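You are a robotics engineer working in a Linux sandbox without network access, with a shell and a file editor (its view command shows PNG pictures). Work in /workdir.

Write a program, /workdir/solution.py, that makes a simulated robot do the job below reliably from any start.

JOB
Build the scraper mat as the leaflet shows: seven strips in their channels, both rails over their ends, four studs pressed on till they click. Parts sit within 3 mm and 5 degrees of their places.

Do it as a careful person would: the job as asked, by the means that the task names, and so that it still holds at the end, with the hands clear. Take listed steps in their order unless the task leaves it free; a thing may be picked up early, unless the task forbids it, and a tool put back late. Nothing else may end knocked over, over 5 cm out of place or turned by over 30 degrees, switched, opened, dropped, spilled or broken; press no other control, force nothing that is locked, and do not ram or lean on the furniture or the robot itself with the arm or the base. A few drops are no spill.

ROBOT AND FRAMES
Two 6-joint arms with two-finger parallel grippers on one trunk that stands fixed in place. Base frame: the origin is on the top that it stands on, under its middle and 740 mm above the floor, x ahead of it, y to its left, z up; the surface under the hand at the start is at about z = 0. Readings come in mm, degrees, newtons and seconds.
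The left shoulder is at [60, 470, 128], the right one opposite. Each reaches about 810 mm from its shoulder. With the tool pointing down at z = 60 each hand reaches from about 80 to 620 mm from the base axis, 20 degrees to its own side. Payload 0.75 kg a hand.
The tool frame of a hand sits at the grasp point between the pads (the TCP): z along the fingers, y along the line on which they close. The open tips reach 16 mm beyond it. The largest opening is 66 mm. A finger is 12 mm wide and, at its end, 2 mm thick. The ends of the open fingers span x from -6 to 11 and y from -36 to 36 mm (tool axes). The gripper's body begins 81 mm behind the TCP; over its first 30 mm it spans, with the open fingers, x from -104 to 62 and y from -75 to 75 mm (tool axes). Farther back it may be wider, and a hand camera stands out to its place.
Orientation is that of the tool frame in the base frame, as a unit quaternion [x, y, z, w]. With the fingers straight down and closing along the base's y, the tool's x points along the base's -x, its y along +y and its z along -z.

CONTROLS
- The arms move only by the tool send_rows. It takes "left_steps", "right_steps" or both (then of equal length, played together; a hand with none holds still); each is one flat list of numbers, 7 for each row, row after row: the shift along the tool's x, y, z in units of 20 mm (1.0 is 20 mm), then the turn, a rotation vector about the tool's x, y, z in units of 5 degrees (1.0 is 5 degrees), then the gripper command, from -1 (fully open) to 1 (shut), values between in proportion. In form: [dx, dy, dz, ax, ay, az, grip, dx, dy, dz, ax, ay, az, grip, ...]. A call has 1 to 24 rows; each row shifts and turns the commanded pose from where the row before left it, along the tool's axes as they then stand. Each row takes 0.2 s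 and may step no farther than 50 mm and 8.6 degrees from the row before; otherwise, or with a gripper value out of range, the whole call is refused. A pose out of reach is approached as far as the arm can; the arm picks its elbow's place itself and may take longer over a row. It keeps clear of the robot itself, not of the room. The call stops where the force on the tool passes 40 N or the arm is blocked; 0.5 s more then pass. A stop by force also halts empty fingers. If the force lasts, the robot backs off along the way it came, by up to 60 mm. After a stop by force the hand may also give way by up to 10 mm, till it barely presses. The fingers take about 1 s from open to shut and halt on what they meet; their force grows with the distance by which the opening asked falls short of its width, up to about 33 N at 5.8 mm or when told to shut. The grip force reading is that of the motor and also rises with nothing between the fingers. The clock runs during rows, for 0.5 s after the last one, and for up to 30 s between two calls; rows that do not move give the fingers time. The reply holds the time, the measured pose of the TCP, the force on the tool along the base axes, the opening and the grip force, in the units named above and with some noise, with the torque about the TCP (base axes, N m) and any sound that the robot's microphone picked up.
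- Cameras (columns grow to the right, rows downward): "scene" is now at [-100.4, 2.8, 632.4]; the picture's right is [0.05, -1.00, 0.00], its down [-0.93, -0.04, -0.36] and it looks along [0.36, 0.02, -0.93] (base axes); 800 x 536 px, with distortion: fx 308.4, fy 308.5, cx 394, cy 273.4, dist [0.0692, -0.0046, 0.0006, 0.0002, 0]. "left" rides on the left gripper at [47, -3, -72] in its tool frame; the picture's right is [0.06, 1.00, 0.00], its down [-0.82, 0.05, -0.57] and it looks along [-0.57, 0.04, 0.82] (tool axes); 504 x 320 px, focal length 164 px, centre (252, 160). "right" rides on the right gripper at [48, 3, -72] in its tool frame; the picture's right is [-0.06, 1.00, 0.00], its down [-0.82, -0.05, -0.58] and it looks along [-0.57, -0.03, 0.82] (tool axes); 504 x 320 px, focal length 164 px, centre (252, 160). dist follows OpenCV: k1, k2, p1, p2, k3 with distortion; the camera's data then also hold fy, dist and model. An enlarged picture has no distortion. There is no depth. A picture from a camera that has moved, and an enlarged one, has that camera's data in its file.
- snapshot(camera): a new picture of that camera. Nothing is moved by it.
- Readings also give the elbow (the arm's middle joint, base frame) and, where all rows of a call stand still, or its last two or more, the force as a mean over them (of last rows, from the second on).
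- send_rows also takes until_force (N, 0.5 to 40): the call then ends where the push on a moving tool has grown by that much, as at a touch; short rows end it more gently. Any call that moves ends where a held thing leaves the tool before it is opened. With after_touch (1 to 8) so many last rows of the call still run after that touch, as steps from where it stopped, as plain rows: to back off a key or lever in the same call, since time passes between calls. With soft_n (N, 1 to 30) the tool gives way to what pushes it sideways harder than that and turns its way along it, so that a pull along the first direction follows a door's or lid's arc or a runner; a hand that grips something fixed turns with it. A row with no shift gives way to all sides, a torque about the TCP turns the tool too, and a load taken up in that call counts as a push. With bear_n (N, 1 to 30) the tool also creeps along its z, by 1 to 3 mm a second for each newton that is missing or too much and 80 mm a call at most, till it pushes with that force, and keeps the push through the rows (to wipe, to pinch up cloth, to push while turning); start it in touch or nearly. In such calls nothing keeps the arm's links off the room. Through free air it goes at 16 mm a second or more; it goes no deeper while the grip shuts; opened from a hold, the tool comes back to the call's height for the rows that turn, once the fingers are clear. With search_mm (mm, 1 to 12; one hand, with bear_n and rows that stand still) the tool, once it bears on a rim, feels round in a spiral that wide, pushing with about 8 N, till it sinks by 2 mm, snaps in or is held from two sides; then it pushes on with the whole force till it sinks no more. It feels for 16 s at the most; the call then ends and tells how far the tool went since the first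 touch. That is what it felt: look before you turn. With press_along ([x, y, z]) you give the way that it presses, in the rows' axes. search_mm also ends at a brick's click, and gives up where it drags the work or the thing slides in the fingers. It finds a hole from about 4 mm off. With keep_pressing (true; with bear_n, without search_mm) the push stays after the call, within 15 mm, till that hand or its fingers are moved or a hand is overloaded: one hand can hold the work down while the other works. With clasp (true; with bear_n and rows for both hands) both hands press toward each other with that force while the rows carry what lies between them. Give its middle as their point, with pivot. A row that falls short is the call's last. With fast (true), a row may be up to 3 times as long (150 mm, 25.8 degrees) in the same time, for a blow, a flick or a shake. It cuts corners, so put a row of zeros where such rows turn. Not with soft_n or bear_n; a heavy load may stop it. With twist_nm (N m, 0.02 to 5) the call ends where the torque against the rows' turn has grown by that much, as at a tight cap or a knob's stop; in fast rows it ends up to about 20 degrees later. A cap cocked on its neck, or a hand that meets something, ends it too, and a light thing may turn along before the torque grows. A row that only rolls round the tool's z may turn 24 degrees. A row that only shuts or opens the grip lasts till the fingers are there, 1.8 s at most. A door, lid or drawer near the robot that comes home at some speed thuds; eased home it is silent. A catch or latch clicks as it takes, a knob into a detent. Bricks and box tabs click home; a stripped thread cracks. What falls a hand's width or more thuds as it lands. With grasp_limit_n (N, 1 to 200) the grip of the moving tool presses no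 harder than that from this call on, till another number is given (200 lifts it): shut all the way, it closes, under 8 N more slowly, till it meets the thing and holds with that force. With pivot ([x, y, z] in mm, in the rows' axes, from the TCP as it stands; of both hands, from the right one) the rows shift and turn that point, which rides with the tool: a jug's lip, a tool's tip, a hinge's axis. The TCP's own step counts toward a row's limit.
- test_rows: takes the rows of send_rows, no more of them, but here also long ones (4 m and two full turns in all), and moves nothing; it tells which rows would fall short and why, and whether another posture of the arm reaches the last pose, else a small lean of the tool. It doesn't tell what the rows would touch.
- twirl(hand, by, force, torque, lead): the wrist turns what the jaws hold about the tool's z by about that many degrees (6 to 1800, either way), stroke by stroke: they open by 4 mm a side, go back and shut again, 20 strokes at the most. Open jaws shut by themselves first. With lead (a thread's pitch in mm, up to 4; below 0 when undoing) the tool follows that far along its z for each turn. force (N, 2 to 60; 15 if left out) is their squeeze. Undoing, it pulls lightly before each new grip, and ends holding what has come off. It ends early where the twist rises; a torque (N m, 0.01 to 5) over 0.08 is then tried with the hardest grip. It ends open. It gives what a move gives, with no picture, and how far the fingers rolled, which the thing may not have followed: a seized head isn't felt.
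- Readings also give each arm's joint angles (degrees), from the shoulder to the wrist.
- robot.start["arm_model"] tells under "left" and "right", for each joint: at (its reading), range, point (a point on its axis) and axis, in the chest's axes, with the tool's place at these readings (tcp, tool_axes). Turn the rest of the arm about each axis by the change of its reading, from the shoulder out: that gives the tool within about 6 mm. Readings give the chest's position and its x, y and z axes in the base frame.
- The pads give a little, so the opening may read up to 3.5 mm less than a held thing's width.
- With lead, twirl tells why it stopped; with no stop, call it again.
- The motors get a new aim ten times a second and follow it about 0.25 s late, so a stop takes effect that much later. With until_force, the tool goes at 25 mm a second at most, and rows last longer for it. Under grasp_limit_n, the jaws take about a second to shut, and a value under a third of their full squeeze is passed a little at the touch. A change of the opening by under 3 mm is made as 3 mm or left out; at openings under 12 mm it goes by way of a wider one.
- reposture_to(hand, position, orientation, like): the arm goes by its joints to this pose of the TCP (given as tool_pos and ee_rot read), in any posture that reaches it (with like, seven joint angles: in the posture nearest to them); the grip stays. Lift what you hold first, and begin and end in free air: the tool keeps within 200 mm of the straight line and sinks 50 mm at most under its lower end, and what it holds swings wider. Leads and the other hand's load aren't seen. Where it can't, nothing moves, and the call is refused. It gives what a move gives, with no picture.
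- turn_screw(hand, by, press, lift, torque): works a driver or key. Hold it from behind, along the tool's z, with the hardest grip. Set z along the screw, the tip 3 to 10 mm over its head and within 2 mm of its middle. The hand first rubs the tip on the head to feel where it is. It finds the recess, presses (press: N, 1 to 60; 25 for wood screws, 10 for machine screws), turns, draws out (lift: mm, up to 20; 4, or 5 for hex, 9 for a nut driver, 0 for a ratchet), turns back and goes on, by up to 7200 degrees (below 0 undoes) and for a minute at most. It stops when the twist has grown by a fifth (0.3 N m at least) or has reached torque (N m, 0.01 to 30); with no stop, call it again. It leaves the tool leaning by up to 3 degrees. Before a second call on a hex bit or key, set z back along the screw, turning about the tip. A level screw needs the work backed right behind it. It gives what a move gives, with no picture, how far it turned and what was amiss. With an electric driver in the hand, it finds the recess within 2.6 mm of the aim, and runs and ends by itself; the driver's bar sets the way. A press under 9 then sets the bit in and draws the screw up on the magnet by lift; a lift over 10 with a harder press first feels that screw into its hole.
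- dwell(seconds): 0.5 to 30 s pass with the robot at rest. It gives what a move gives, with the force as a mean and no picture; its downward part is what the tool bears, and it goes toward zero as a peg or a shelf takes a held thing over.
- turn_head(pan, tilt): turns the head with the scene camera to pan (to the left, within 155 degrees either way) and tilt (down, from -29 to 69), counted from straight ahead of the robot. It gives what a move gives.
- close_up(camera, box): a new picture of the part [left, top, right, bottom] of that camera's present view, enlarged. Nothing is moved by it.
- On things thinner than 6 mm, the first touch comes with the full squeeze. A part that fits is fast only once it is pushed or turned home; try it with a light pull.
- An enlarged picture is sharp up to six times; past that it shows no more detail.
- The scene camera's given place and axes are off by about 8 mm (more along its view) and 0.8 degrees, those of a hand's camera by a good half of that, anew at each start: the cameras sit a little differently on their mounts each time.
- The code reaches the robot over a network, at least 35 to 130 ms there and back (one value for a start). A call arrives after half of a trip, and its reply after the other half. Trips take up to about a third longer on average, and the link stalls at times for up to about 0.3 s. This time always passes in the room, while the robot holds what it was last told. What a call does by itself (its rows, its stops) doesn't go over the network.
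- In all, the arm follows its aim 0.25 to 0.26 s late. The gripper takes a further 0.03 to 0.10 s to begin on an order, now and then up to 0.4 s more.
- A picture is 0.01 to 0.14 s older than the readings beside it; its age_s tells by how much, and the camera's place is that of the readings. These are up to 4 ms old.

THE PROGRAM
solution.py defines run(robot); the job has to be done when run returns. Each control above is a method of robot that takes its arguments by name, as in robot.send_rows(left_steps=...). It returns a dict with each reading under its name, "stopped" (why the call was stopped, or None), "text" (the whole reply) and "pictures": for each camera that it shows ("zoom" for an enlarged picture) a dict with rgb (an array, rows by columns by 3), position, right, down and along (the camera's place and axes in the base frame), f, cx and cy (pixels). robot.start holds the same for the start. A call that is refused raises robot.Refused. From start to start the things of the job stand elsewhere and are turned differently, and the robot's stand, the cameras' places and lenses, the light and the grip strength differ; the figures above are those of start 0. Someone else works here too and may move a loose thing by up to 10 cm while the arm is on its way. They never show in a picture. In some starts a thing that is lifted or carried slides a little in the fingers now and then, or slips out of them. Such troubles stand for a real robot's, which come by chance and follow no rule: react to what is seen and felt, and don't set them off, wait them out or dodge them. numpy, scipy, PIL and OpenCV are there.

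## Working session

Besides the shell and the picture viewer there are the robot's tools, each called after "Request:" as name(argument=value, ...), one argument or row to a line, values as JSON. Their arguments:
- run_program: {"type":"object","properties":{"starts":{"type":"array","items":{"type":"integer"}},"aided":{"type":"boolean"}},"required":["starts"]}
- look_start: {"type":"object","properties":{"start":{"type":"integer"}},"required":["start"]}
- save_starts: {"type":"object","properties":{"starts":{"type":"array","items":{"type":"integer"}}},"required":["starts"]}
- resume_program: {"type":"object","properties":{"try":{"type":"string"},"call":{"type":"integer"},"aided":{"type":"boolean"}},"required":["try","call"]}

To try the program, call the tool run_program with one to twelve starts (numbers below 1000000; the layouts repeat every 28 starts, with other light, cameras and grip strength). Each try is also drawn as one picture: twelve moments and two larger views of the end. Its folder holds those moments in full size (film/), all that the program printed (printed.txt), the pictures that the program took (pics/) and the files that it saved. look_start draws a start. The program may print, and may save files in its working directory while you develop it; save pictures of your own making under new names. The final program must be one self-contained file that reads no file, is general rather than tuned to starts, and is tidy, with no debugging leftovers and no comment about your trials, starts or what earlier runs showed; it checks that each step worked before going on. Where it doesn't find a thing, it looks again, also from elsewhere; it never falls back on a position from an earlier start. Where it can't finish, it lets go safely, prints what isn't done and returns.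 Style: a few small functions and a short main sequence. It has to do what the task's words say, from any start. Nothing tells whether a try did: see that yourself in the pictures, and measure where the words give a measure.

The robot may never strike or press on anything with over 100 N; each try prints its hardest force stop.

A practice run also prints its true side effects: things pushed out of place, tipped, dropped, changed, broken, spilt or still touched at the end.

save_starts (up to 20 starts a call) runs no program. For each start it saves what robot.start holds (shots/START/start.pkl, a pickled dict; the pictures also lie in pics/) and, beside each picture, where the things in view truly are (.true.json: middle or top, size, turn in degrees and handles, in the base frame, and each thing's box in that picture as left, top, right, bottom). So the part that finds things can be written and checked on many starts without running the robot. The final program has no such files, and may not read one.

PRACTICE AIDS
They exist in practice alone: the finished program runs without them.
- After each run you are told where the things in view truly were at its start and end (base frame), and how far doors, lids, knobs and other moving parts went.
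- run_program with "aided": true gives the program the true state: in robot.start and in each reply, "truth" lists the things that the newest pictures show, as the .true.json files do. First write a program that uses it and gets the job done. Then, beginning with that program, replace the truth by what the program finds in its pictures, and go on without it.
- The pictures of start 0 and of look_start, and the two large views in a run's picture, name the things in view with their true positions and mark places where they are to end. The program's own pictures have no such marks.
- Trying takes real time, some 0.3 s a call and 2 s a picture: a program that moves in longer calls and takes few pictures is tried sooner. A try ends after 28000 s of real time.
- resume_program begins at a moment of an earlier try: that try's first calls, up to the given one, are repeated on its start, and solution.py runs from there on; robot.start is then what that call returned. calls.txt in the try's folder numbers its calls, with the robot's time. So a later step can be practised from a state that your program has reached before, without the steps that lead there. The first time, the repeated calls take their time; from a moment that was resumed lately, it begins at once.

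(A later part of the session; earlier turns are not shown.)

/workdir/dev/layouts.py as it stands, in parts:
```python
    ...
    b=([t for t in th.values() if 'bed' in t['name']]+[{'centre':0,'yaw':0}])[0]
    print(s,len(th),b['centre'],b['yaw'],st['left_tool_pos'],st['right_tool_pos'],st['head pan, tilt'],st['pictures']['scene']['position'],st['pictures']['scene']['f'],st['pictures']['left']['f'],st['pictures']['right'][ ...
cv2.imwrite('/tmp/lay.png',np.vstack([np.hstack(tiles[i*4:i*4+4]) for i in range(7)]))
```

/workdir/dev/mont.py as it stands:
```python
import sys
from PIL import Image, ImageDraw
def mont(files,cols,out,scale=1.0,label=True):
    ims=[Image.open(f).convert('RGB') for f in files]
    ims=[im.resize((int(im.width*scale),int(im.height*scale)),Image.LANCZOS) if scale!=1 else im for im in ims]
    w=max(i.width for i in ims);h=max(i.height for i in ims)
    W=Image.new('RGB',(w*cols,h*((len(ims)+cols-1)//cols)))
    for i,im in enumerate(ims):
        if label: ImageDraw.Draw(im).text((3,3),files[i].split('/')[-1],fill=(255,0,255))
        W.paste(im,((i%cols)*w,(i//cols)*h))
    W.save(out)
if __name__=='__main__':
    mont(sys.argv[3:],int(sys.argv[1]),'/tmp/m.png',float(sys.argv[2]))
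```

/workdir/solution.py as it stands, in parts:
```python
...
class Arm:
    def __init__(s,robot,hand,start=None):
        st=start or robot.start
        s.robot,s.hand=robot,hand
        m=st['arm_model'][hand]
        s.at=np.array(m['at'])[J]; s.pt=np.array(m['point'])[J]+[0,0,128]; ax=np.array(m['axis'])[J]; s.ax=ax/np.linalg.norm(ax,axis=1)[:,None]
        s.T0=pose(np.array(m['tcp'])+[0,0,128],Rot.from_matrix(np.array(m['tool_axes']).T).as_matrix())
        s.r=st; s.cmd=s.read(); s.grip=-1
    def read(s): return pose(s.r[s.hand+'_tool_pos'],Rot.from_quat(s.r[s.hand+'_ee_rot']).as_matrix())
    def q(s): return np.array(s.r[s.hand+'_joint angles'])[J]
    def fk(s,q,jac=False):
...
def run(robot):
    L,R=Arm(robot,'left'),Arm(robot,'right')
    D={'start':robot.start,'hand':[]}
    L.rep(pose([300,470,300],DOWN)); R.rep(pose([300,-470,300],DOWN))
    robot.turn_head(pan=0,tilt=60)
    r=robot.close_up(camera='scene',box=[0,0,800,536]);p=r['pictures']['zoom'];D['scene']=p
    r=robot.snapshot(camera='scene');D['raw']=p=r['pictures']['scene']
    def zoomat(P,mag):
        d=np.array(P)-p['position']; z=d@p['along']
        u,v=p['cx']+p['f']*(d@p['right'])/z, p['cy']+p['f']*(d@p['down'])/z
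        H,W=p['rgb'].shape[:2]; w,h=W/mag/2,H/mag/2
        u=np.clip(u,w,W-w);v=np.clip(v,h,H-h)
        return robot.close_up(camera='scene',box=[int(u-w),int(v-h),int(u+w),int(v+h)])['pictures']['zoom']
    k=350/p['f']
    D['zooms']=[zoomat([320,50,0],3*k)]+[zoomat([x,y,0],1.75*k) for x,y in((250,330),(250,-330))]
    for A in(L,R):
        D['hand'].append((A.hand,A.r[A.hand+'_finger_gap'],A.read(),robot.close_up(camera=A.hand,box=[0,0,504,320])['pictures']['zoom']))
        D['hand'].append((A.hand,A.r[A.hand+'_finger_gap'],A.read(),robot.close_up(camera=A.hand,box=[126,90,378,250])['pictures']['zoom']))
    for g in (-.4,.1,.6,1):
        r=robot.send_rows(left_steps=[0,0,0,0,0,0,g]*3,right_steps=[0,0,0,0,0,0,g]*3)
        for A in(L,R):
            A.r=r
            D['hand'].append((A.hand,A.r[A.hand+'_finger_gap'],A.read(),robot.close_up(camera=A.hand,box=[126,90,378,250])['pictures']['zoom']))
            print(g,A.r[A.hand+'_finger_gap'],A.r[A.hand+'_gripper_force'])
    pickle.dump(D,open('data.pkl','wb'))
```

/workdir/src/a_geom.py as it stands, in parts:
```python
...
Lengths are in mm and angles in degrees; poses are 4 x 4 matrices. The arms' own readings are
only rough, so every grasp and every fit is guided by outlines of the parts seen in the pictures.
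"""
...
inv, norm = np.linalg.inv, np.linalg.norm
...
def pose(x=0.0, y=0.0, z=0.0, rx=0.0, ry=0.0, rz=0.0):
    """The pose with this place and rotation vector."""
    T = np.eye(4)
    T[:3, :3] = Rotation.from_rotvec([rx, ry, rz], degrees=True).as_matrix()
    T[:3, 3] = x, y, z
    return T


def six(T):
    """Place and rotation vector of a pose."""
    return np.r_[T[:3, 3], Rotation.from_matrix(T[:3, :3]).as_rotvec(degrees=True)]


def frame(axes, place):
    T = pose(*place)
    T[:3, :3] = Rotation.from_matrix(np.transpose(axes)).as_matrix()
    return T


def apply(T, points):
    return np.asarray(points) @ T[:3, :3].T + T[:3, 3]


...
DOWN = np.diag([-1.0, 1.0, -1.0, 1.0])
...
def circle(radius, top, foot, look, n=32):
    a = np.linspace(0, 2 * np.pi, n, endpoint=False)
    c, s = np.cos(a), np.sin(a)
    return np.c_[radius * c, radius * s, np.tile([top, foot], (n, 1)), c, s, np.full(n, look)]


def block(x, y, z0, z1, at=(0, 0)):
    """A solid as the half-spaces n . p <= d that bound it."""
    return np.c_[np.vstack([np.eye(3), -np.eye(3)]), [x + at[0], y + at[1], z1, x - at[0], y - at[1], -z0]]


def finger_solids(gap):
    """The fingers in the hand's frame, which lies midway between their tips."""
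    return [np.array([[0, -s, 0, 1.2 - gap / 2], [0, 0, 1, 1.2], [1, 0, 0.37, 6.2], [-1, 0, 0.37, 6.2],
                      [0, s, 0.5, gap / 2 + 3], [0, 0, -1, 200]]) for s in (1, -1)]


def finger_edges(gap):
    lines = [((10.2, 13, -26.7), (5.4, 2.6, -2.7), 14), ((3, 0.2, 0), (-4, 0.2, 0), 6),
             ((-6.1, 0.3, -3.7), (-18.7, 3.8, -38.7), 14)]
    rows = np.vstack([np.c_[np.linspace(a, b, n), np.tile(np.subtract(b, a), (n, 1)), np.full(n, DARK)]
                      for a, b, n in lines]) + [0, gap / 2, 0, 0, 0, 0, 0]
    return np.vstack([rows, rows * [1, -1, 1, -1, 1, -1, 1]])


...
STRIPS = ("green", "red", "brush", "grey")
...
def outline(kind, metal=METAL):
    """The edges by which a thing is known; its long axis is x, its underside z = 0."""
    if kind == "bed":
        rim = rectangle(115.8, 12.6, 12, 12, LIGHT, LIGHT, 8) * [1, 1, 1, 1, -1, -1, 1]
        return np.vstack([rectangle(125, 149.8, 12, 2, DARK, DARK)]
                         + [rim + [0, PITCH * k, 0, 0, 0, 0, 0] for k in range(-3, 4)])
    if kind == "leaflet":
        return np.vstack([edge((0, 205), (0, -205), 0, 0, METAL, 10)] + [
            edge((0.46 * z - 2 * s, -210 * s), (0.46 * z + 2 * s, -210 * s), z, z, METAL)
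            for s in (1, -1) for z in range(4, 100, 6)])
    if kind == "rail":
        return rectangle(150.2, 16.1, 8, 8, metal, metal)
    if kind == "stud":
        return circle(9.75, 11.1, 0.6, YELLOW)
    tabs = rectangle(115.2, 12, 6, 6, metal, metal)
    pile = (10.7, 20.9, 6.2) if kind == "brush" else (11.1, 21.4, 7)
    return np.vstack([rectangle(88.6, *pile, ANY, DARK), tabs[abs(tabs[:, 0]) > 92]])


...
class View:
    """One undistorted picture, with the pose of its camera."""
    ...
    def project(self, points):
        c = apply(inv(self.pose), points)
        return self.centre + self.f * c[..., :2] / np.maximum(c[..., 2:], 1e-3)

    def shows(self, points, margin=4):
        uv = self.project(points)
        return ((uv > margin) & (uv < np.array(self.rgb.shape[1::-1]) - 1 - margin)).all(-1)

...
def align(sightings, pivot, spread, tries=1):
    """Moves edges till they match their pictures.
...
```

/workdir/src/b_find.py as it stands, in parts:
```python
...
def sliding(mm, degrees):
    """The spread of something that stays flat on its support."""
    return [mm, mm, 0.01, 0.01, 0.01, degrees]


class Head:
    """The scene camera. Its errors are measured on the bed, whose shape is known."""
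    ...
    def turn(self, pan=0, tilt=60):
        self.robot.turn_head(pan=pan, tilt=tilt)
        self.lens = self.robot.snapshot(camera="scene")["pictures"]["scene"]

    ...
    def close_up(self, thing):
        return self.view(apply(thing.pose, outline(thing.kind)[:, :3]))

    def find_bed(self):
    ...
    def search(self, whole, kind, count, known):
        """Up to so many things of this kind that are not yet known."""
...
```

```bash
cd /workdir && sed -i 's/circle(9.75, 11.1, 0.6, YELLOW)/circle(9.55, 10.9, 0.8, YELLOW)/; s/(10.7, 20.9, 6.2) if kind == "brush" else (11.1, 21.4, 7)/(10.7, 20.8, 6.4) if kind == "brush" else (11.1, 21.1, 7.3)/; s/rectangle(88.6, \*pile/rectangle(88.7, *pile/; s/rectangle(125, 149.8, 12, 2, DARK/rectangle(125, 149.8, 12, 2.2, DARK/' src/a_geom.py
cat > src/c_arm.py <<'EOF'


# ---------------------------------------------------------------- arms

JOINTS = [0, 1, 3, 4, 5, 6]
TIPS = pose(4, 0, 16)                                   # the hand's frame in the tool's
PLAY = np.array([0.12, 0.95, 0.28, 0.1, 0.1, 0.1])      # how far friction holds each joint back
FULL_SPAN = 585                                         # from shoulder to wrist, with some bend left


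class Trouble(Exception):
    """A step has not worked."""


def carried(T):
    """Takes a small move along a frame's axes to the same move along its parent's."""
    R = T[:3, :3]
    return np.block([[R, np.cross(T[:3, 3], R.T).T * np.pi / 180], [np.zeros((3, 3)), R]])


class Arm:
    """One arm. Its poses are those of the hand as the hand's camera finds it, not as it reads."""

    def __init__(self, robot, side):
        self.robot, self.side, self.readings = robot, side, robot.start
        model, chest = robot.start["arm_model"][side], np.array(robot.start["chest position"])
        self.zero, self.range, points, axes = (np.array(model[k])[JOINTS] for k in ("at", "range", "point", "axis"))
        self.points, self.axes = points + chest, axes / norm(axes, axis=1, keepdims=True)
        self.rest = frame(model["tool_axes"], model["tcp"] + chest)
        self.shoulder = self.points[1]
        self.home = pose(300, self.shoulder[1], 280) @ DOWN
        self.mount = inv(self.tool(self.joints) @ TIPS) @ View(robot.start["pictures"][side]).given
        self.error = np.zeros(18)       # of the joints' zeros, of the hand on the wrist, of the arm's stand
        self.prior = np.diag(np.square([2, 2, 2, 3, 3, 3, 2, 2, 2, 0.4, 0.4, 0.4, 10, 10, 2, 0.25, 0.25, 0.8]))
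        self.doubt = self.prior.copy()
        self.sag, self.slack = np.array([0, 1.2, 0.35, 0, 0, 0]), np.zeros(6)
        self.plan, self.aim = self.joints, None
        self.opening, self.held, self.grip = 66.0, None, None

    @property
    def joints(self):
        return np.array(self.readings[self.side + "_joint angles"])[JOINTS]

    @property
    def gap(self):
        return self.readings[self.side + "_finger_gap"]

    def tool(self, q, rates=False):
        """The tool's pose at these joint readings, and if asked how each joint moves it."""
        T, screws = np.eye(4), []
        for axis, point, angle in zip(self.axes, self.points, np.radians(q - self.zero)):
            screws.append([T[:3, :3] @ axis, apply(T, point)])
            step = np.eye(4)
            step[:3, :3] = cv2.Rodrigues(axis * angle)[0]
            step[:3, 3] = point - step[:3, :3] @ point
            T = T @ step
        T = T @ self.rest
        axes, points = np.transpose(screws, (1, 0, 2))
        return (T, carried(inv(T)) @ np.c_[np.cross(points, axes) * np.pi / 180, axes].T) if rates else T

    def hand(self, q=None):
        q = self.joints if q is None else q
        return pose(*self.error[12:]) @ self.tool(q + self.error[:6]) @ TIPS @ pose(*self.error[6:12])

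    def solve(self, hand, q):
        """The joint readings, near q, that put the hand at this pose."""
        wanted = inv(pose(*self.error[12:])) @ hand @ inv(TIPS @ pose(*self.error[6:12]))
        q = q + self.error[:6]
        for _ in range(60):
            T, rates = self.tool(q, True)
            step = np.linalg.solve(rates.T @ rates + 1e-4 * np.eye(6), rates.T @ six(inv(T) @ wanted))
            q = q + step * min(1, 12 / abs(step).max())
            if abs(step).max() < 0.01:
                break
        q[5] = (q[5] + 180) % 360 - 180
        return q - self.error[:6]

    def span(self, hand):
        return norm(apply(hand, (0, 0, -216)) - self.shoulder)

    def anchor(self, hand):
        """Goes there by the joints, which also sets the commanded pose afresh."""
        self.plan = self.solve(hand, self.plan)
        self.aim = self.tool(self.plan - self.sag + self.slack * PLAY)
        self.readings = self.robot.reposture_to(hand=self.side, position=self.aim[:3, 3].tolist(),
                                                orientation=Rotation.from_matrix(self.aim[:3, :3]).as_quat().tolist())

    def row(self, q):
        """The row that takes the arm to q; each joint is led by its play."""
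        self.slack = np.clip(self.slack + (q - self.plan) / 0.04, -1, 1)
        aim = self.tool(q - self.sag + self.slack * PLAY)
        step = six(inv(self.aim) @ aim) / [20, 20, 20, 5, 5, 5]
        self.plan, self.aim = q, aim
        return [*step.tolist(), 1 - self.opening / 33]

    def send(self, rows, **options):
        for i in range(0, len(rows), 24):
            self.readings = self.robot.send_rows(**{self.side + "_steps": sum(rows[i:i + 24], [])}, **options)
            if self.held:
                self.held.pose = self.hand() @ self.grip
            if self.readings["stopped"]:
                raise Trouble(self.readings["stopped"])

    def move(self, *poses, step=22):
        """Goes through these poses on straight lines."""
        rows = []
        for hand in poses:
            first, last = self.plan, self.solve(hand, self.plan)
            start = self.hand(first)
            way = abs(six(inv(start) @ hand))
            count = int(max(norm(way[:3]) / step, norm(way[3:]) / min(5, step / 2), abs(last - first).max() / 5) + 1)
            for share in np.arange(1, count + 1) / count:
                share += 0.3 * (share * share * (3 - 2 * share) - share)
                q = first + share * (last - first)
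                between = self.hand(q)
                between[:3, 3] = start[:3, 3] + share * (hand[:3, 3] - start[:3, 3])
                rows.append(self.row(self.solve(between, q)))
            self.doubt += self.prior * min(0.01, norm(way * [1, 1, 1, 2, 2, 2]) / 30000)
        self.send(rows)

    def settle(self):
        """In free air: takes the place where the arm has come to rest as that of its command."""
        self.sag = self.sag + self.joints - self.plan
        self.plan = self.joints

    def reach(self, hand, within=1.0, step=22):
        """Goes to a pose in free air and corrects till it is there."""
        for _ in range(5):
            self.move(hand, step=step)
            self.settle()
            if norm(six(inv(hand) @ self.hand()) * [1, 1, 1, 1, 1.5, 1.5]) < within:
                break

    def fingers(self, opening):
        self.opening = opening
        self.send([self.row(self.plan)])

    def view(self, enlarged=False):
        box = [126, 90, 378, 250] if enlarged else [0, 0, 504, 320]
        return self.place_view(View(self.robot.close_up(camera=self.side, box=box)["pictures"]["zoom"]))

    def place_view(self, view, hand=None):
        hand = self.hand() if hand is None else hand
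        view.pose, view.solids = hand @ self.mount, [(hand, solid) for solid in finger_solids(self.gap)]
        if self.held:
            self.held.pose = hand @ self.grip
        return view

    def find_fingers(self):
        """Measures how the camera sits on the hand."""
        view, edges = self.view(True), finger_edges(self.gap)
        view.pose = self.mount
        move, match, _ = align([(view, edges[view.shows(edges[:, :3])])], np.eye(4), np.array([4, 4, 5, 0.4, 0.4, 0.4]), 200)
        if match > 0.75:
            self.mount = inv(move) @ self.mount
        return match > 0.75

    def look(self, marks, others=()):
        """Finds the hand's true pose from the things in its picture, and learns the arm's errors."""
        view, expected = self.view(), self.hand()
        rates = np.hstack([carried(inv(TIPS)) @ self.tool(self.joints + self.error[:6], True)[1],
                           np.eye(6), carried(inv(expected))])
        spread = 1.5 * np.sqrt(np.diag(rates @ self.doubt @ rates.T)) + [1, 1, 1, 0.3, 0.3, 0.3]
        hand = expected
        for tries in (200, 1):
            move, match, firm = align([(view, view.edges(marks, others))], hand, spread, tries)
            hand = inv(move) @ hand
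            self.place_view(view, hand)
        if match > 0.6:
            noise = inv(firm) + np.diag(np.square([0.2, 0.2, 0.2, 0.06, 0.06, 0.06]))
            gain = self.doubt @ rates.T @ inv(rates @ self.doubt @ rates.T + noise)
            self.error = self.error + gain @ six(inv(expected) @ hand)
            self.doubt = self.doubt - gain @ rates @ self.doubt
        return self.place_view(view), match
EOF
cat > dev/hook.py <<'EOF'


# ======================= development only
import pickle,time as _t,json as _j
np.set_printoptions(precision=1,suppress=True,linewidth=220)
LOG=[];NPIC=[0];CALL=[0]
def say(*a):
    with open('log.txt','a') as f: print(f'[{CALL[0]}]',*a,file=f)
class Rec:
    def __init__(s,robot): s.robot=robot;s.start=robot.start;s.Refused=robot.Refused
    def __getattr__(s,n):
        def f(**k):
            try: r=getattr(s.robot,n)(**k)
            except Exception as e: say('REFUSED',n,e);raise
            CALL[0]+=1
            if r.get('stopped'): say('STOPPED',r['stopped'])
            for l in r.get('text','').split('\n'):
                if 'sound' in l.lower() or 'click' in l.lower() or 'short' in l.lower(): say('TEXT',l[:300])
            return r
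        return f
def shot(view,edges,tag):
    im=(255*(view.rgb[:,:,::-1]/255.)**.7).astype(np.uint8).copy()
    for (u,v),l in zip(view.project(edges[:,:3]),edges[:,6]):
        if abs(u)<3000 and abs(v)<3000: cv2.circle(im,(int(u*16),int(v*16)),7,[(255,0,255),(0,255,255),(255,80,0),(255,0,0),(0,255,0)][int(l)],-1,cv2.LINE_AA,4)
    cv2.putText(im,f'{CALL[0]} {tag}',(5,im.shape[0]-8),0,.5,(0,255,255));NPIC[0]+=1;cv2.imwrite(f'o{CALL[0]:04d}_{NPIC[0]%10}.jpg',im)
_send=Arm.send
def _s(s,rows,**k):
    try: _send(s,rows,**k)
    finally:
        LOG.append(dict(side=s.side,call=CALL[0],plan=s.plan,q=s.joints,cmd=s.plan-s.sag+s.slack*PLAY,slack=s.slack,F=s.readings[s.side+'_force'],M=s.readings[s.side+'_torque'],rates=s.tool(s.joints,True),hand=s.hand(),held=s.held and s.held.kind))
        d=s.hand()@inv(s.hand(s.plan))
        say(' ',s.side[0],len(rows),'at',s.hand()[:3,3],'off',s.hand()[:3,3]-s.hand(s.plan)[:3,3],six(d)[3:],'dq',np.array2string(s.joints-s.plan,precision=2),'F',np.array(s.readings[s.side+'_force']),'gap',s.gap,s.readings[s.side+'_gripper_force'],'t',s.readings['clock'])
Arm.send=_s
_look=Arm.look
def _l(s,marks,others=()):
    h=s.hand();v,m=_look(s,marks,others);E=v.edges(marks,others)
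    say('  look',s.side[0],'match %.2f'%m,len(E),'shift',s.hand()[:3,3]-h[:3,3],np.array2string(six(s.hand()@inv(h))[3:],precision=2));shot(v,E,'look %.2f'%m);return v,m
Arm.look=_l
_refit=refit
def refit(thing,views,others,spread,tries=40):
    T=thing.pose;m=_refit(thing,views,others,spread,tries)
    say('  refit',thing.kind,'match %.2f'%m,'moved',np.array2string(six(inv(T)@thing.pose),precision=2),'at',six(thing.pose))
    for v in views: shot(v,v.edges([thing],others),'refit %.2f'%m)
    return m
_run=run
def run(robot):
    try: _run(Rec(robot))
    finally: pickle.dump(LOG,open('log.pkl','wb'))
EOF
cat > dev/e6.py <<'EOF'


def grip_for(kind,lean=0):
    h={'rail':3.5,'stud':5}.get(kind,12)
    return pose(z=h,ry=-lean)@DOWN
def pick(arm,thing,things,G,width):
    others=[t for t in things if t is not thing]
    arm.opening=width+12
    H=thing.pose@G
    arm.move(pose(z=100)@H);arm.settle();arm.look(things)
    arm.reach(pose(z=25)@thing.pose@G,3);v,m=arm.look(things)
    refit(thing,[v],others,sliding(2,.5))
    arm.reach(pose(z=20)@thing.pose@G,1.5)
    arm.reach(thing.pose@G,1.5,5);v,m=arm.look(things)
    arm.fingers(0)
    v,m=arm.look(others,[thing]);refit(thing,[v],others,sliding(2,1))
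    arm.held,arm.grip=thing,inv(arm.hand())@thing.pose
    say('grip',six(arm.grip@G))
    arm.move(pose(z=60)@arm.hand(),step=10);arm.settle()
    regrip(arm,[arm.view()],others);say('grip',six(arm.grip@G))
def regrip(arm,views,others):
    m=refit(arm.held,views,others,[1.5,.5,1,1,2,.7]);arm.grip=inv(arm.hand())@arm.held.pose
def setup(robot):
    arms=[Arm(robot,s) for s in('left','right')]
    for a in arms: a.anchor(a.home);a.settle();say('fingers',a.find_fingers())
    head=Head(robot);head.turn();bed=head.find_bed();things=[bed];whole=head.view()
    for k,n in dict(leaflet=1,green=1,red=2,brush=2,grey=2,rail=2,stud=4).items(): things+=head.search(whole,k,n,things)
    return arms,head,bed,things
def run(robot):
    arms,head,bed,things=setup(robot);arm=arms[0]
    for n,t in enumerate([t for t in things if t.kind in STRIPS and t.pose[1,3]>0]):
        G=grip_for(t.kind);pick(arm,t,things,G,22)
        others=[o for o in things if o is not t];marks=[o for o in others if o.fitted or o is bed]
        C=bed.pose@pose(0,36*n,6)
        def at(a,b,depth,pitch,roll): return C@pose(115.8-a,12.6-b,6-depth)@pose(ry=pitch)@pose(rx=-roll)@pose(-115,-12,0)@inv(arm.grip)
        arm.move(at(4,5,-50,0,0));arm.settle();arm.look(marks,others+[t])
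        arm.reach(at(4,5,-8,2,12),2,10);v,m=arm.look(marks,others+[t]);regrip(arm,[v,head.close_up(t)],others);say('grip',six(arm.grip@G))
        arm.reach(at(4,5,-6,2,12),1.2)
        for p in((4,5,4,2,12),(-3,5,5,2,12),(-3,5,5,0,12),(-2,-2.5,6,0,12),(-1,-1.5,7,0,0)):
            arm.move(at(*p),step=4);say('STRIP',p,six(inv(C)@t.pose))
        v,m=arm.look(marks,others+[t]);regrip(arm,[v,head.close_up(t)],others);say('SEATED?',six(inv(C)@t.pose))
        arm.held=None;arm.plan=arm.joints;arm.slack*=0;arm.fingers(32);arm.settle()
        arm.move(pose(z=60)@arm.hand(),step=10);arm.settle();t.fitted=True;t.pose=C.copy()
        v,m=arm.look(marks,others+[t]);refit(t,[v,head.close_up(t)],others,[2,2,2,4,1,1]);say('RESULT',six(inv(C)@t.pose))
    arm.move(arm.home);head.close_up(bed)
EOF
cat src/a_geom.py src/b_find.py src/c_arm.py dev/e6.py dev/hook.py > solution.py; python3 -c "import solution"
```

```text
(no output)
```

Request:
run_program(
  starts=[17],
)

```text
start 17: the program ran to its end; ended at 134 s after 152 calls; force stops 0; side effects: none; picture: runs/011_start17/film.png
truly, at the start (base frame, mm): grey felt strip middle [383.0, -161.0, 11.0], turned -95.0 degrees; black brush strip middle [365.0, 290.0, 11.0], turned -88.0 degrees; red felt strip middle [364.0, 408.0, 11.0], turned -94.0 degrees; green felt strip middle [380.0, -217.0, 11.0], turned -88.0 degrees; red felt strip middle [264.0, -100.0, 11.0], turned -88.0 degrees; black brush strip middle [389.0, 473.0, 11.0], turned -86.0 degrees; grey felt strip middle [394.0, 348.0, 11.0], turned -88.0 degrees; locking rail middle [399.0, 562.0, 4.0], turned -15.0 degrees; locking rail middle [366.0, -458.0, 4.0], turned 6.0 degrees; yellow press stud middle [229.0, -284.0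, 6.0], turned 122.0 degrees; yellow press stud middle [166.0, -303.0, 6.0], turned 163.0 degrees; yellow press stud middle [156.0, -255.0, 6.0], turned -68.0 degrees; yellow press stud middle [96.0, -70.0, 6.0], turned -112.0 degrees; rubber mat bed middle [345.0, 100.0, 14.0], turned -90.0 degrees; leaflet middle [617.0, 90.0, 133.0], turned -90.0 degrees
truly, at the end (base frame, mm): grey felt strip middle [383.0, -161.0, 11.0], turned -95.0 degrees; black brush strip middle [346.0, 138.0, 16.0], turned -90.0 degrees; red felt strip middle [346.0, 102.0, 16.0], turned -90.0 degrees; green felt strip middle [380.0, -217.0, 11.0], turned -88.0 degrees; red felt strip middle [264.0, -100.0, 11.0], turned -88.0 degrees; black brush strip middle [337.0, 433.0, 11.0], turned -85.0 degrees; grey felt strip middle [347.0, 209.0, 16.0], turned -90.0 degrees; locking rail middle [399.0, 562.0, 4.0], turned -15.0 degrees; locking rail middle [366.0, -458.0, 4.0], turned 6.0 degrees; yellow press stud middle [229.0, -284.0, 6.0], turned 122.0 degrees; yellow press stud middle [166.0, -303.0, 6.0], turned 163.0 degrees; yellow press stud middle [156.0, -255.0, 6.0], turned -68.0 degrees; yellow press stud middle [96.0, -70.0, 6.0], turned -112.0 degrees
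```

```bash
cd /workdir && grep -v "^\[[1-3]\?[0-9]\]   refit" runs/011_start17/log.txt | cut -c1-200 | head -90; grep -E "RESULT|SEATED|grip" runs/011_start17/log.txt
```

```text
[2] fingers True
[4] fingers True
[24]   l 9 at [341.1 398.1 114.3] off [-3.   4.2  2.3] [-0.  -0.   0.2] dq [-0.65 -0.92  0.5  -0.01  0.37 -0.41] F [1.7 0.7 6.1] gap 33.9 0.1 t 15.0
[25]   look l match 0.99 435 shift [-19.1 -11.2   0.8] [ 0.73  2.96 -1.06]
[26]   l 4 at [343.5 393.5  36.9] off [-0.6 -0.4 -0.1] [ 0.3  0.2 -0.4] dq [ 0.26  0.11 -0.12 -0.26  0.31  0.06] F [ 1.8 -1.   5.6] gap 33.9 0.1 t 16.6
[27]   look l match 0.92 199 shift [-0.4  0.1 -1.5] [ 0.07 -0.   -0.11]
[28]   l 1 at [344.4 393.6  31.6] off [ 0.1 -0.4 -0.4] [-0.1 -0.3 -0. ] dq [ 0.03 -0.1   0.21  0.06 -0.4  -0.02] F [ 2.6 -0.6  6.1] gap 33.9 0.2 t 17.7
[29]   l 4 at [344.1 393.7  11.6] off [-0.2 -0.3 -0.4] [0.  0.3 0.2] dq [ 0.02  0.22 -0.2   0.05  0.29  0.19] F [ 1.4 -0.9  7. ] gap 33.9 0.1 t 19.1
[30]   look l match 0.96 138 shift [0.1 0.1 0.4] [ 0.01 -0.05 -0.  ]
[31]   l 1 at [344.1 393.8  10.7] off [-0.1  0.  -1.3] [-0.  -0.1  0. ] dq [ 0.   0.1  0.2  0.  -0.4  0. ] F [4.2 0.3 9.2] gap 22.1 33.3 t 20.5
[32]   look l match 1.00 53 shift [ 0.1 -0.   0.3] [ 0.02 -0.01  0.01]
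[32] grip [-0.1 -0.2 -1.1  0.  -0.2  0.2]
[33]   l 6 at [343.6 394.4  69.1] off [-0.5  0.5 -1.8] [-0.   0.1 -0. ] dq [-0.09  0.13  0.23  0.03 -0.27 -0.14] F [ 0.1 -0.9 -9.7] gap 22.1 33.0 t 22.5
[34] grip [-0.2 -0.1 -0.8  0.1  0.2  0.1]
[35]   l 15 at [321.3  81.5  70.9] off [-0.3  0.8 -2.3] [-0.1 -0.1  0. ] dq [-0.01 -0.09  0.61 -0.04 -0.61  0.04] F [-10.5  13.2  -2.5] gap 22.1 32.3 t 26.3
[36]   look l match 0.96 192 shift [ 7.8 -0.7  1.4] [ 0.13 -0.24 -0.02]
[37]   l 4 at [321.9  81.8  36.4] off [-0.3 -1.5 -1.1] [ 0.8  0.5 -0. ] dq [ 0.23  0.79 -1.18 -0.39  1.25  0.61] F [ 10.4 -13.5  -2.3] gap 22.1 32.8 t 27.9
[38]   l 1 at [322.5  83.9  38.3] off [0.4 0.6 0.9] [-0.4  0.1 -0.2] dq [-0.27 -0.21  0.22  0.51 -0.15 -0.79] F [ 10.9 -12.4  -1.5] gap 22.1 33.0 t 28.7
[39]   look l match 1.00 154 shift [ 0.2 -0.5 -0.1] [-0.04  0.01 -0.03]
[40]   refit red match 0.58 moved [ 0.21  0.1   1.04 -0.05 -1.04  0.18] at [322.7  81.1  28.3 -12.5   1.1   0.4]
[40] grip [-0.2 -0.  -1.8  0.2 -0.8 -0.1]
[41]   l 1 at [321.6  83.1  36.4] off [-0.5  0.1  1.9] [-0.4 -0.4  0.1] dq [ 0.08 -0.59  0.58 -0.04 -0.6   0.12] F [-10.6  10.1  -0.4] gap 22.1 33.3 t 29.9
[42]   l 1 at [321.7  83.   33.3] off [-0.4 -0.  -1.2] [-0.   0.1  0. ] dq [-0.02  0.11  0.08  0.16 -0.1  -0.08] F [-10.1  11.1  -0.9] gap 22.1 33.1 t 31.0
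[43]   l 1 at [323.1  82.6  35. ] off [ 1.  -0.4  0.6] [ 0.1 -0.1 -0.1] dq [-0.02  0.11 -0.32 -0.14  0.2   0.02] F [ 0.6 -1.  -6.8] gap 22.1 33.0 t 31.8
[44]   l 1 at [322.2  83.7  33.5] off [ 0.1  0.7 -0.9] [0.2 0.1 0.2] dq [-0.02  0.11 -0.02 -0.14  0.1   0.32] F [10.  -9.1 -2.3] gap 22.1 32.8 t 32.7
[45]   l 1 at [321.7  83.2  33.7] off [-0.3  0.3 -0.8] [0.1 0.2 0. ] dq [-0.02  0.11 -0.02  0.06  0.1   0.02] F [ 2.9 -2.8 -5.1] gap 22.1 33.0 t 33.6
[46]   l 3 at [322.   81.   27.5] off [-0.1 -2.   3. ] [-0.5 -0.2 -0.1] dq [ 0.08 -0.27 -0.13  0.23 -0.04 -0.17] F [ 2.4 -1.8  5.9] gap 22.1 33.3 t 34.8
[46] STRIP (4, 5, 4, 2, 12) [ -3.1  -6.2  11.5 -12.5   1.8   0.1]
[47]   l 2 at [325.8  81.3  24.9] off [-3.2 -1.7  1.4] [-0.2  0.  -0.3] dq [ 0.37 -0.33  0.28  0.2  -0.11 -0.04] F [-13.8  12.2   1. ] gap 22.1 33.2 t 35.8
[47] STRIP (-3, 5, 5, 2, 12) [  0.7  -5.8   8.9 -12.2   2.   -0.1]
[48]   l 2 at [325.4  79.8  21.8] off [-3.2 -3.2  2.4] [-0.5  0.4 -0.1] dq [ 0.29 -0.2  -0.09  0.69  0.18 -0.15] F [  9.6 -11.7  -0.3] gap 22.1 32.8 t 36.8
[48] STRIP (-3, 5, 5, 0, 12) [  0.5  -7.4   5.9 -12.5   0.4  -0.1]
[49]   l 2 at [325.8  86.4  19.4] off [-1.8 -4.1  0.9] [-0.6 -0.  -0.3] dq [ 0.35  0.03 -0.16  0.48 -0.29 -0.25] F [ 10.5 -15.9  -3.1] gap 22.1 32.8 t 37.9
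[49] STRIP (-2, -2.5, 6, 0, 12) [  1.   -0.8   3.5 -12.6  -0.   -0.3]
[50]   l 7 at [325.3  85.3  16.3] off [-1.2 -1.8  1.1] [-0.7 -0.1 -0.3] dq [ 0.12 -0.37  0.41  0.34 -0.66 -0.35] F [-9.3 13.1 -0.5] gap 22.1 33.3 t 39.9
[50] STRIP (-1, -1.5, 7, 0, 0) [ 0.6  0.2  0.1 -0.7 -0.1 -0.3]
[51]   look l match 0.86 129 shift [0.4 0.  0.7] [-0.07 -0.06  0.05]
[52]   refit red match 0.46 moved [-0.04  0.17  0.51 -0.16 -0.33  0.04] at [326.   85.4   7.3  -0.9  -0.5  -0. ]
[52] SEATED? [ 1.   0.4  1.3 -0.9 -0.5 -0.2]
[53]   l 1 at [325.6  85.4  17.5] off [-0.1  0.1  0.5] [0.1 0.1 0.1] dq [ 0.   0.  -0.1  0.   0.2  0.1] F [ 0.1  0.6 -1.1] gap 32.0 0.0 t 41.1
[54]   l 6 at [325.   84.5  73.8] off [-0.6 -0.9 -3.7] [-0.1 -0.  -0.2] dq [ 0.1   0.21  0.4   0.07 -0.71 -0.09] F [ 0.3  0.5 -8.5] gap 32.0 0.0 t 43.0
[55]   look l match 0.84 296 shift [ 0.1  0.  -0.5] [0.08 0.01 0.02]
[56]   refit red match 0.75 moved [ 0.28  0.37  1.12 -1.88  0.23  0.09] at [325.3  85.4   7.1  -1.9   0.2   0.3]
[56] RESULT [ 0.3  0.4  1.1 -1.9  0.2  0.1]
[57]   l 9 at [347.6 273.1 117.7] off [ 1.7 -1.9  5.7] [-0.3 -0.7 -0.3] dq [ 0.17 -0.41 -0.65 -0.07  0.3  -0.07] F [11.9 -8.  -0.9] gap 35.0 0.1 t 45.8
[58]   look l match 0.96 472 shift [ 0.2  0.7 -0. ] [-0.02  0.17  0.1 ]
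[59]   l 4 at [345.2 276.4  37.8] off [-0.7  1.3  0.8] [-0.  -0.1  0.2] dq [-0.1  -0.36  0.33 -0.07 -0.08  0.15] F [ 1.4 -1.6  7. ] gap 35.0 0.0 t 47.5
[60]   look l match 0.97 230 shift [-0.3 -0.3  0.2] [-0.14  0.09  0.  ]
[60]   refit brush match 1.00 moved [ 0.66 -0.22 -0.    0.   -0.    0.08] at [346.6 274.9   0.    0.   -0.    2.7]
[61]   l 1 at [344.8 275.6  30.4] off [-1.8  0.7 -1.6] [ 0.5  0.6 -0.2] dq [ 0.09  0.36 -0.11 -0.07  0.54 -0.04] F [-9.4  7.1  0.9] gap 35.0 0.1 t 48.5
[62]   l 1 at [347.9 273.3  32.1] off [ 1.4 -1.6  0.1] [-0.2 -0.3  0.1] dq [ 0.09  0.06 -0.11  0.03 -0.36  0.16] F [11.7 -8.1 -1.2] gap 35.0 0.1 t 49.4
[63]   l 1 at [348.3 274.5  32.9] off [ 1.7 -0.4  0.9] [-0.3 -0.4  0.1] dq [-0.11 -0.14 -0.01  0.03 -0.36 -0.04] F [12.  -7.8 -4.6] gap 35.0 0.0 t 50.2
[64]   l 1 at [345.5 275.4  32. ] off [-1.   0.6  0. ] [ 0.   0.1 -0. ] dq [-0.01 -0.14  0.19  0.03  0.04 -0.04] F [1.  1.  3.2] gap 35.0 0.2 t 51.0
[65]   l 5 at [345.9 275.6  12.6] off [-0.7  0.7  0.6] [ 0.3  0.4 -0.1] dq [-0.    0.07 -0.24 -0.07  0.65 -0.04] F [ 3.3 -1.4  6.7] gap 35.0 0.0 t 52.6
[66]   look l match 0.89 160 shift [-0.3 -0.4  0.4] [-0.05  0.01  0.  ]
[67]   l 1 at [345.3 274.6  12.5] off [-0.3 -0.6 -0.4] [ 0.1 -0.2 -0. ] dq [ 0.2  0.   0.1 -0.2 -0.2  0.3] F [ 2.8 -0.5  9.4] gap 21.4 33.1 t 54.0
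[68]   look l match 0.96 72 shift [0.1 0.1 0.1] [ 0.04 -0.01 -0.02]
[68]   refit brush match 0.89 moved [ 0.   -0.24 -0.    0.    0.    0.11] at [346.6 274.6  -0.    0.    0.    2.8]
[68] grip [-1.2 -0.1  0.6  0.4 -0.2 -0.2]
[69]   l 6 at [344.3 274.7  69.6] off [-1.1  0.  -3. ] [-0.1  0.2 -0.1] dq [-0.01  0.16  0.43  0.17 -0.5  -0.14] F [ 0.1  0.1 -9.1] gap 21.4 33.1 t 56.0
[70]   refit brush match 0.83 moved [ 0.    0.05 -0.06 -0.05  0.99 -0.12] at [345.4 274.7  56.9  -0.1   1.2   2.6]
[70] grip [-1.4 -0.1  0.6  0.4  0.8 -0.1]
[71]   l 8 at [321.5 118.6  73.9] off [ 1.3  1.9 -0.7] [-0.2 -0.2  0. ] dq [-0.26 -0.27  0.55 -0.06 -0.56 -0.2 ] F [-8.3 12.9 -3.4] gap 21.4 32.5 t 58.4
[72]   look l match 0.95 215 shift [ 0.4 -0.5 -0.7] [-0.01 -0.07 -0.12]
[73]   l 4 at [319.7 117.2  38.3] off [-1.2 -2.4 -0.6] [ 0.5  0.4 -0.1] dq [ 0.37  0.56 -0.82 -0.22  0.83  0.51] F [ 10.5 -11.7  -2.4] gap 21.4 32.9 t 60.0
[74]   l 1 at [321.  119.5  38.4] off [ 0.2 -0.  -0.5] [-0.1  0.2 -0.2] dq [-0.13  0.16 -0.12  0.28  0.13 -0.49] F [ 10.5 -11.8  -3. ] gap 21.4 32.6 t 60.9
[75]   look l match 0.89 204 shift [ 0.4 -0.2  0. ] [-0.01 -0.06  0.05]
[76]   refit brush match 0.61 moved [-0.36  0.27  0.62 -0.11 -1.08 -0.1 ] at [322.1 117.   26.6 -12.2   1.    0.3]
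[76] grip [-0.8  0.2  0.   0.5 -0.3 -0. ]
[77]   l 1 at [321.6 119.8  38.2] off [0.2 0.7 1.9] [-0.5 -0.5  0.4] dq [-0.03 -0.67  0.68 -0.   -0.77  0.19] F [-8.7  8.9 -1.6] gap 21.4 32.4 t 62.0
[78]   l 1 at [321.4 119.2  36.4] off [0.  0.1 0. ] [0.2 0.2 0.1] dq [-0.03  0.13 -0.22 -0.    0.33  0.09] F [-10.4  10.3  -2. ] gap 21.4 33.8 t 62.9
[79]   l 3 at [322.8 118.1  27.8] off [ 1.4 -1.   1.4] [-0.1 -0.1 -0. ] dq [-0.03  0.07 -0.43 -0.06  0.27  0.03] F [1.  0.  4.9] gap 21.4 32.9 t 64.1
[79] STRIP (4, 5, 4, 2, 12) [ -1.7  -5.1   9.9 -12.1   1.9   0.2]
[80]   l 2 at [326.7 118.1  26. ] off [-1.7 -1.   0.6] [ 0.2  0.2 -0.1] dq [ 0.27 -0.01 -0.15 -0.09  0.35  0.28] F [-13.4  11.   -0.1] gap 21.4 32.5 t 65.2
[80] STRIP (-3, 5, 5, 2, 12) [  2.2  -5.1   8.1 -11.8   2.2   0.1]
[81]   l 2 at [326.9 117.5  22.9] off [-0.9 -1.6  1.6] [-0.   0.5  0.1] dq [ 0.07  0.11 -0.51  0.32  0.72  0.13] F [ 7.4 -7.7 -0.2] gap 21.4 33.6 t 66.3
[81] STRIP (-3, 5, 5, 0, 12) [  2.8  -5.7   5.  -12.    0.5   0.2]
[82]   l 2 at [326.3 123.3  20. ] off [-0.5 -3.3 -0.3] [-0.1  0.1 -0.3] dq [ 0.31  0.37 -0.51  0.11  0.14 -0.  ] F [ 11.5 -14.5  -3. ] gap 21.4 33.4 t 67.4
[82] STRIP (-2, -2.5, 6, 0, 12) [  2.2   0.1   2.2 -12.1   0.1  -0.3]
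[83]   l 7 at [325.7 121.9  17.5] off [-0.1 -0.9  0.5] [-0.6 -0.3 -0.2] dq [ 0.03 -0.33  0.43  0.14 -0.72 -0.28] F [-9.2  9.6 -0.2] gap 21.4 33.0 t 69.4
[83] STRIP (-1, -1.5, 7, 0, 0) [ 1.8  1.1 -0.5 -0.6 -0.3 -0.2]
[84]   look l match 0.87 144 shift [ 0.1 -0.3  0.5] [-0.03 -0.03 -0.01]
[85]   refit brush match 0.46 moved [ 0.   -0.15  0.06  0.45 -0.02  0.06] at [326.7 121.6   6.   -0.1  -0.4   0. ]
[85] SEATED? [ 1.9  0.6  0.  -0.1 -0.4 -0.2]
[86]   l 1 at [325.7 121.1  18.5] off [-0.2 -0.5  0.5] [ 0.1 -0.1 -0. ] dq [ 0.1  0.  -0.1 -0.1  0.1  0.1] F [-3.5  4.4 -3. ] gap 32.3 0.2 t 71.1
[87]   l 6 at [325.9 120.9  74.1] off [ 0.2 -0.2 -4.3] [0.4 0.3 0. ] dq [ 0.    0.67 -0.15 -0.   -0.02  0.01] F [-0.4 -0.6 -7.8] gap 32.3 0.0 t 73.0
[88]   look l match 0.83 337 shift [0.1 0.4 0.1] [-0.04 -0.01 -0.01]
[89]   refit brush match 0.84 moved [ 1.01  0.74  1.07  1.42 -0.67 -0.13] at [325.9 121.7   7.1   1.4  -0.7   0.1]
[89] RESULT [ 1.   0.7  1.1  1.4 -0.7 -0.1]
[90]   l 16 at [368.3 458.1 115.7] off [-0.4 -1.   3.7] [ 0.1 -0.8 -0.4] dq [ 0.22 -0.86  0.22 -0.07 -0.15 -0.14] F [-12.2  -1.8  -4.3] gap 32.3 0.0 t 77.2
[32] grip [-0.1 -0.2 -1.1  0.  -0.2  0.2]
[34] grip [-0.2 -0.1 -0.8  0.1  0.2  0.1]
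[40] grip [-0.2 -0.  -1.8  0.2 -0.8 -0.1]
[52] SEATED? [ 1.   0.4  1.3 -0.9 -0.5 -0.2]
[56] RESULT [ 0.3  0.4  1.1 -1.9  0.2  0.1]
[68] grip [-1.2 -0.1  0.6  0.4 -0.2 -0.2]
[70] grip [-1.4 -0.1  0.6  0.4  0.8 -0.1]
[76] grip [-0.8  0.2  0.   0.5 -0.3 -0. ]
[85] SEATED? [ 1.9  0.6  0.  -0.1 -0.4 -0.2]
[89] RESULT [ 1.   0.7  1.1  1.4 -0.7 -0.1]
[99] grip [-0.   0.9 -0.9 -0.1  0.2  0. ]
[101] grip [-0.   0.9 -0.9 -0.1  0.2  0. ]
[107] grip [ 0.3  0.6 -0.8 -0.3 -2.  -0.5]
[116] SEATED? [ 1.6  0.8 -1.2  0.2 -1.1  0.8]
[120] RESULT [ 1.1 -1.2 -0.6 -2.   0.5  0.2]
[129] grip [ 0.8  0.3  0.2 -0.4  0.2  0.2]
[131] grip [ 0.8  0.1 -0.4 -0.7  0.3  0. ]
[137] grip [ 1.5  0.3 -1.7 -0.6 -0.3  0.1]
[146] SEATED? [ 1.9  0.3  1.9 -0.4  0.6 -0.3]
[150] RESULT [ 0.9  0.5  1.9 -0.1  0.5  0. ]
```

```bash
cd /workdir && ls runs/011_start17/pics | tail -3; cd runs/011_start17; python3 ../../dev/mont.py 3 1 o0027_* o0034_* o0039_* o0051_* o0055_* o0070_* o0075_* o0088_* o0093_*; cp /tmp/m.png /tmp/m1.png;  python3 ../../dev/mont.py 2 1 $(ls o0040_*|tail -1) $(ls o0052_*|tail -1) $(ls o0120_*|tail -1) $(ls pics/*zoom.png | tail -1)
```

```text
171_zoom.png
173_zoom.json
173_zoom.pngTraceback (most recent call last):
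  File "/workdir/runs/011_start17/../../dev/mont.py", line 13, in <module>
    mont(sys.argv[3:],int(sys.argv[1]),'/tmp/m.png',float(sys.argv[2]))
    ~~~~^^^^^^^^^^^^^^^^^^^^^^^^^^^^^^^^^^^^^^^^^^^^^^^^^^^^^^^^^^^^^^^
  File "/workdir/runs/011_start17/../../dev/mont.py", line 4, in mont
    ims=[Image.open(f).convert('RGB') for f in files]
         ~~~~~~~~~~^^^
    fp = builtins.open(filename, "rb")
FileNotFoundError: [Errno 2] No such file or directory: 'o0093_*'
```

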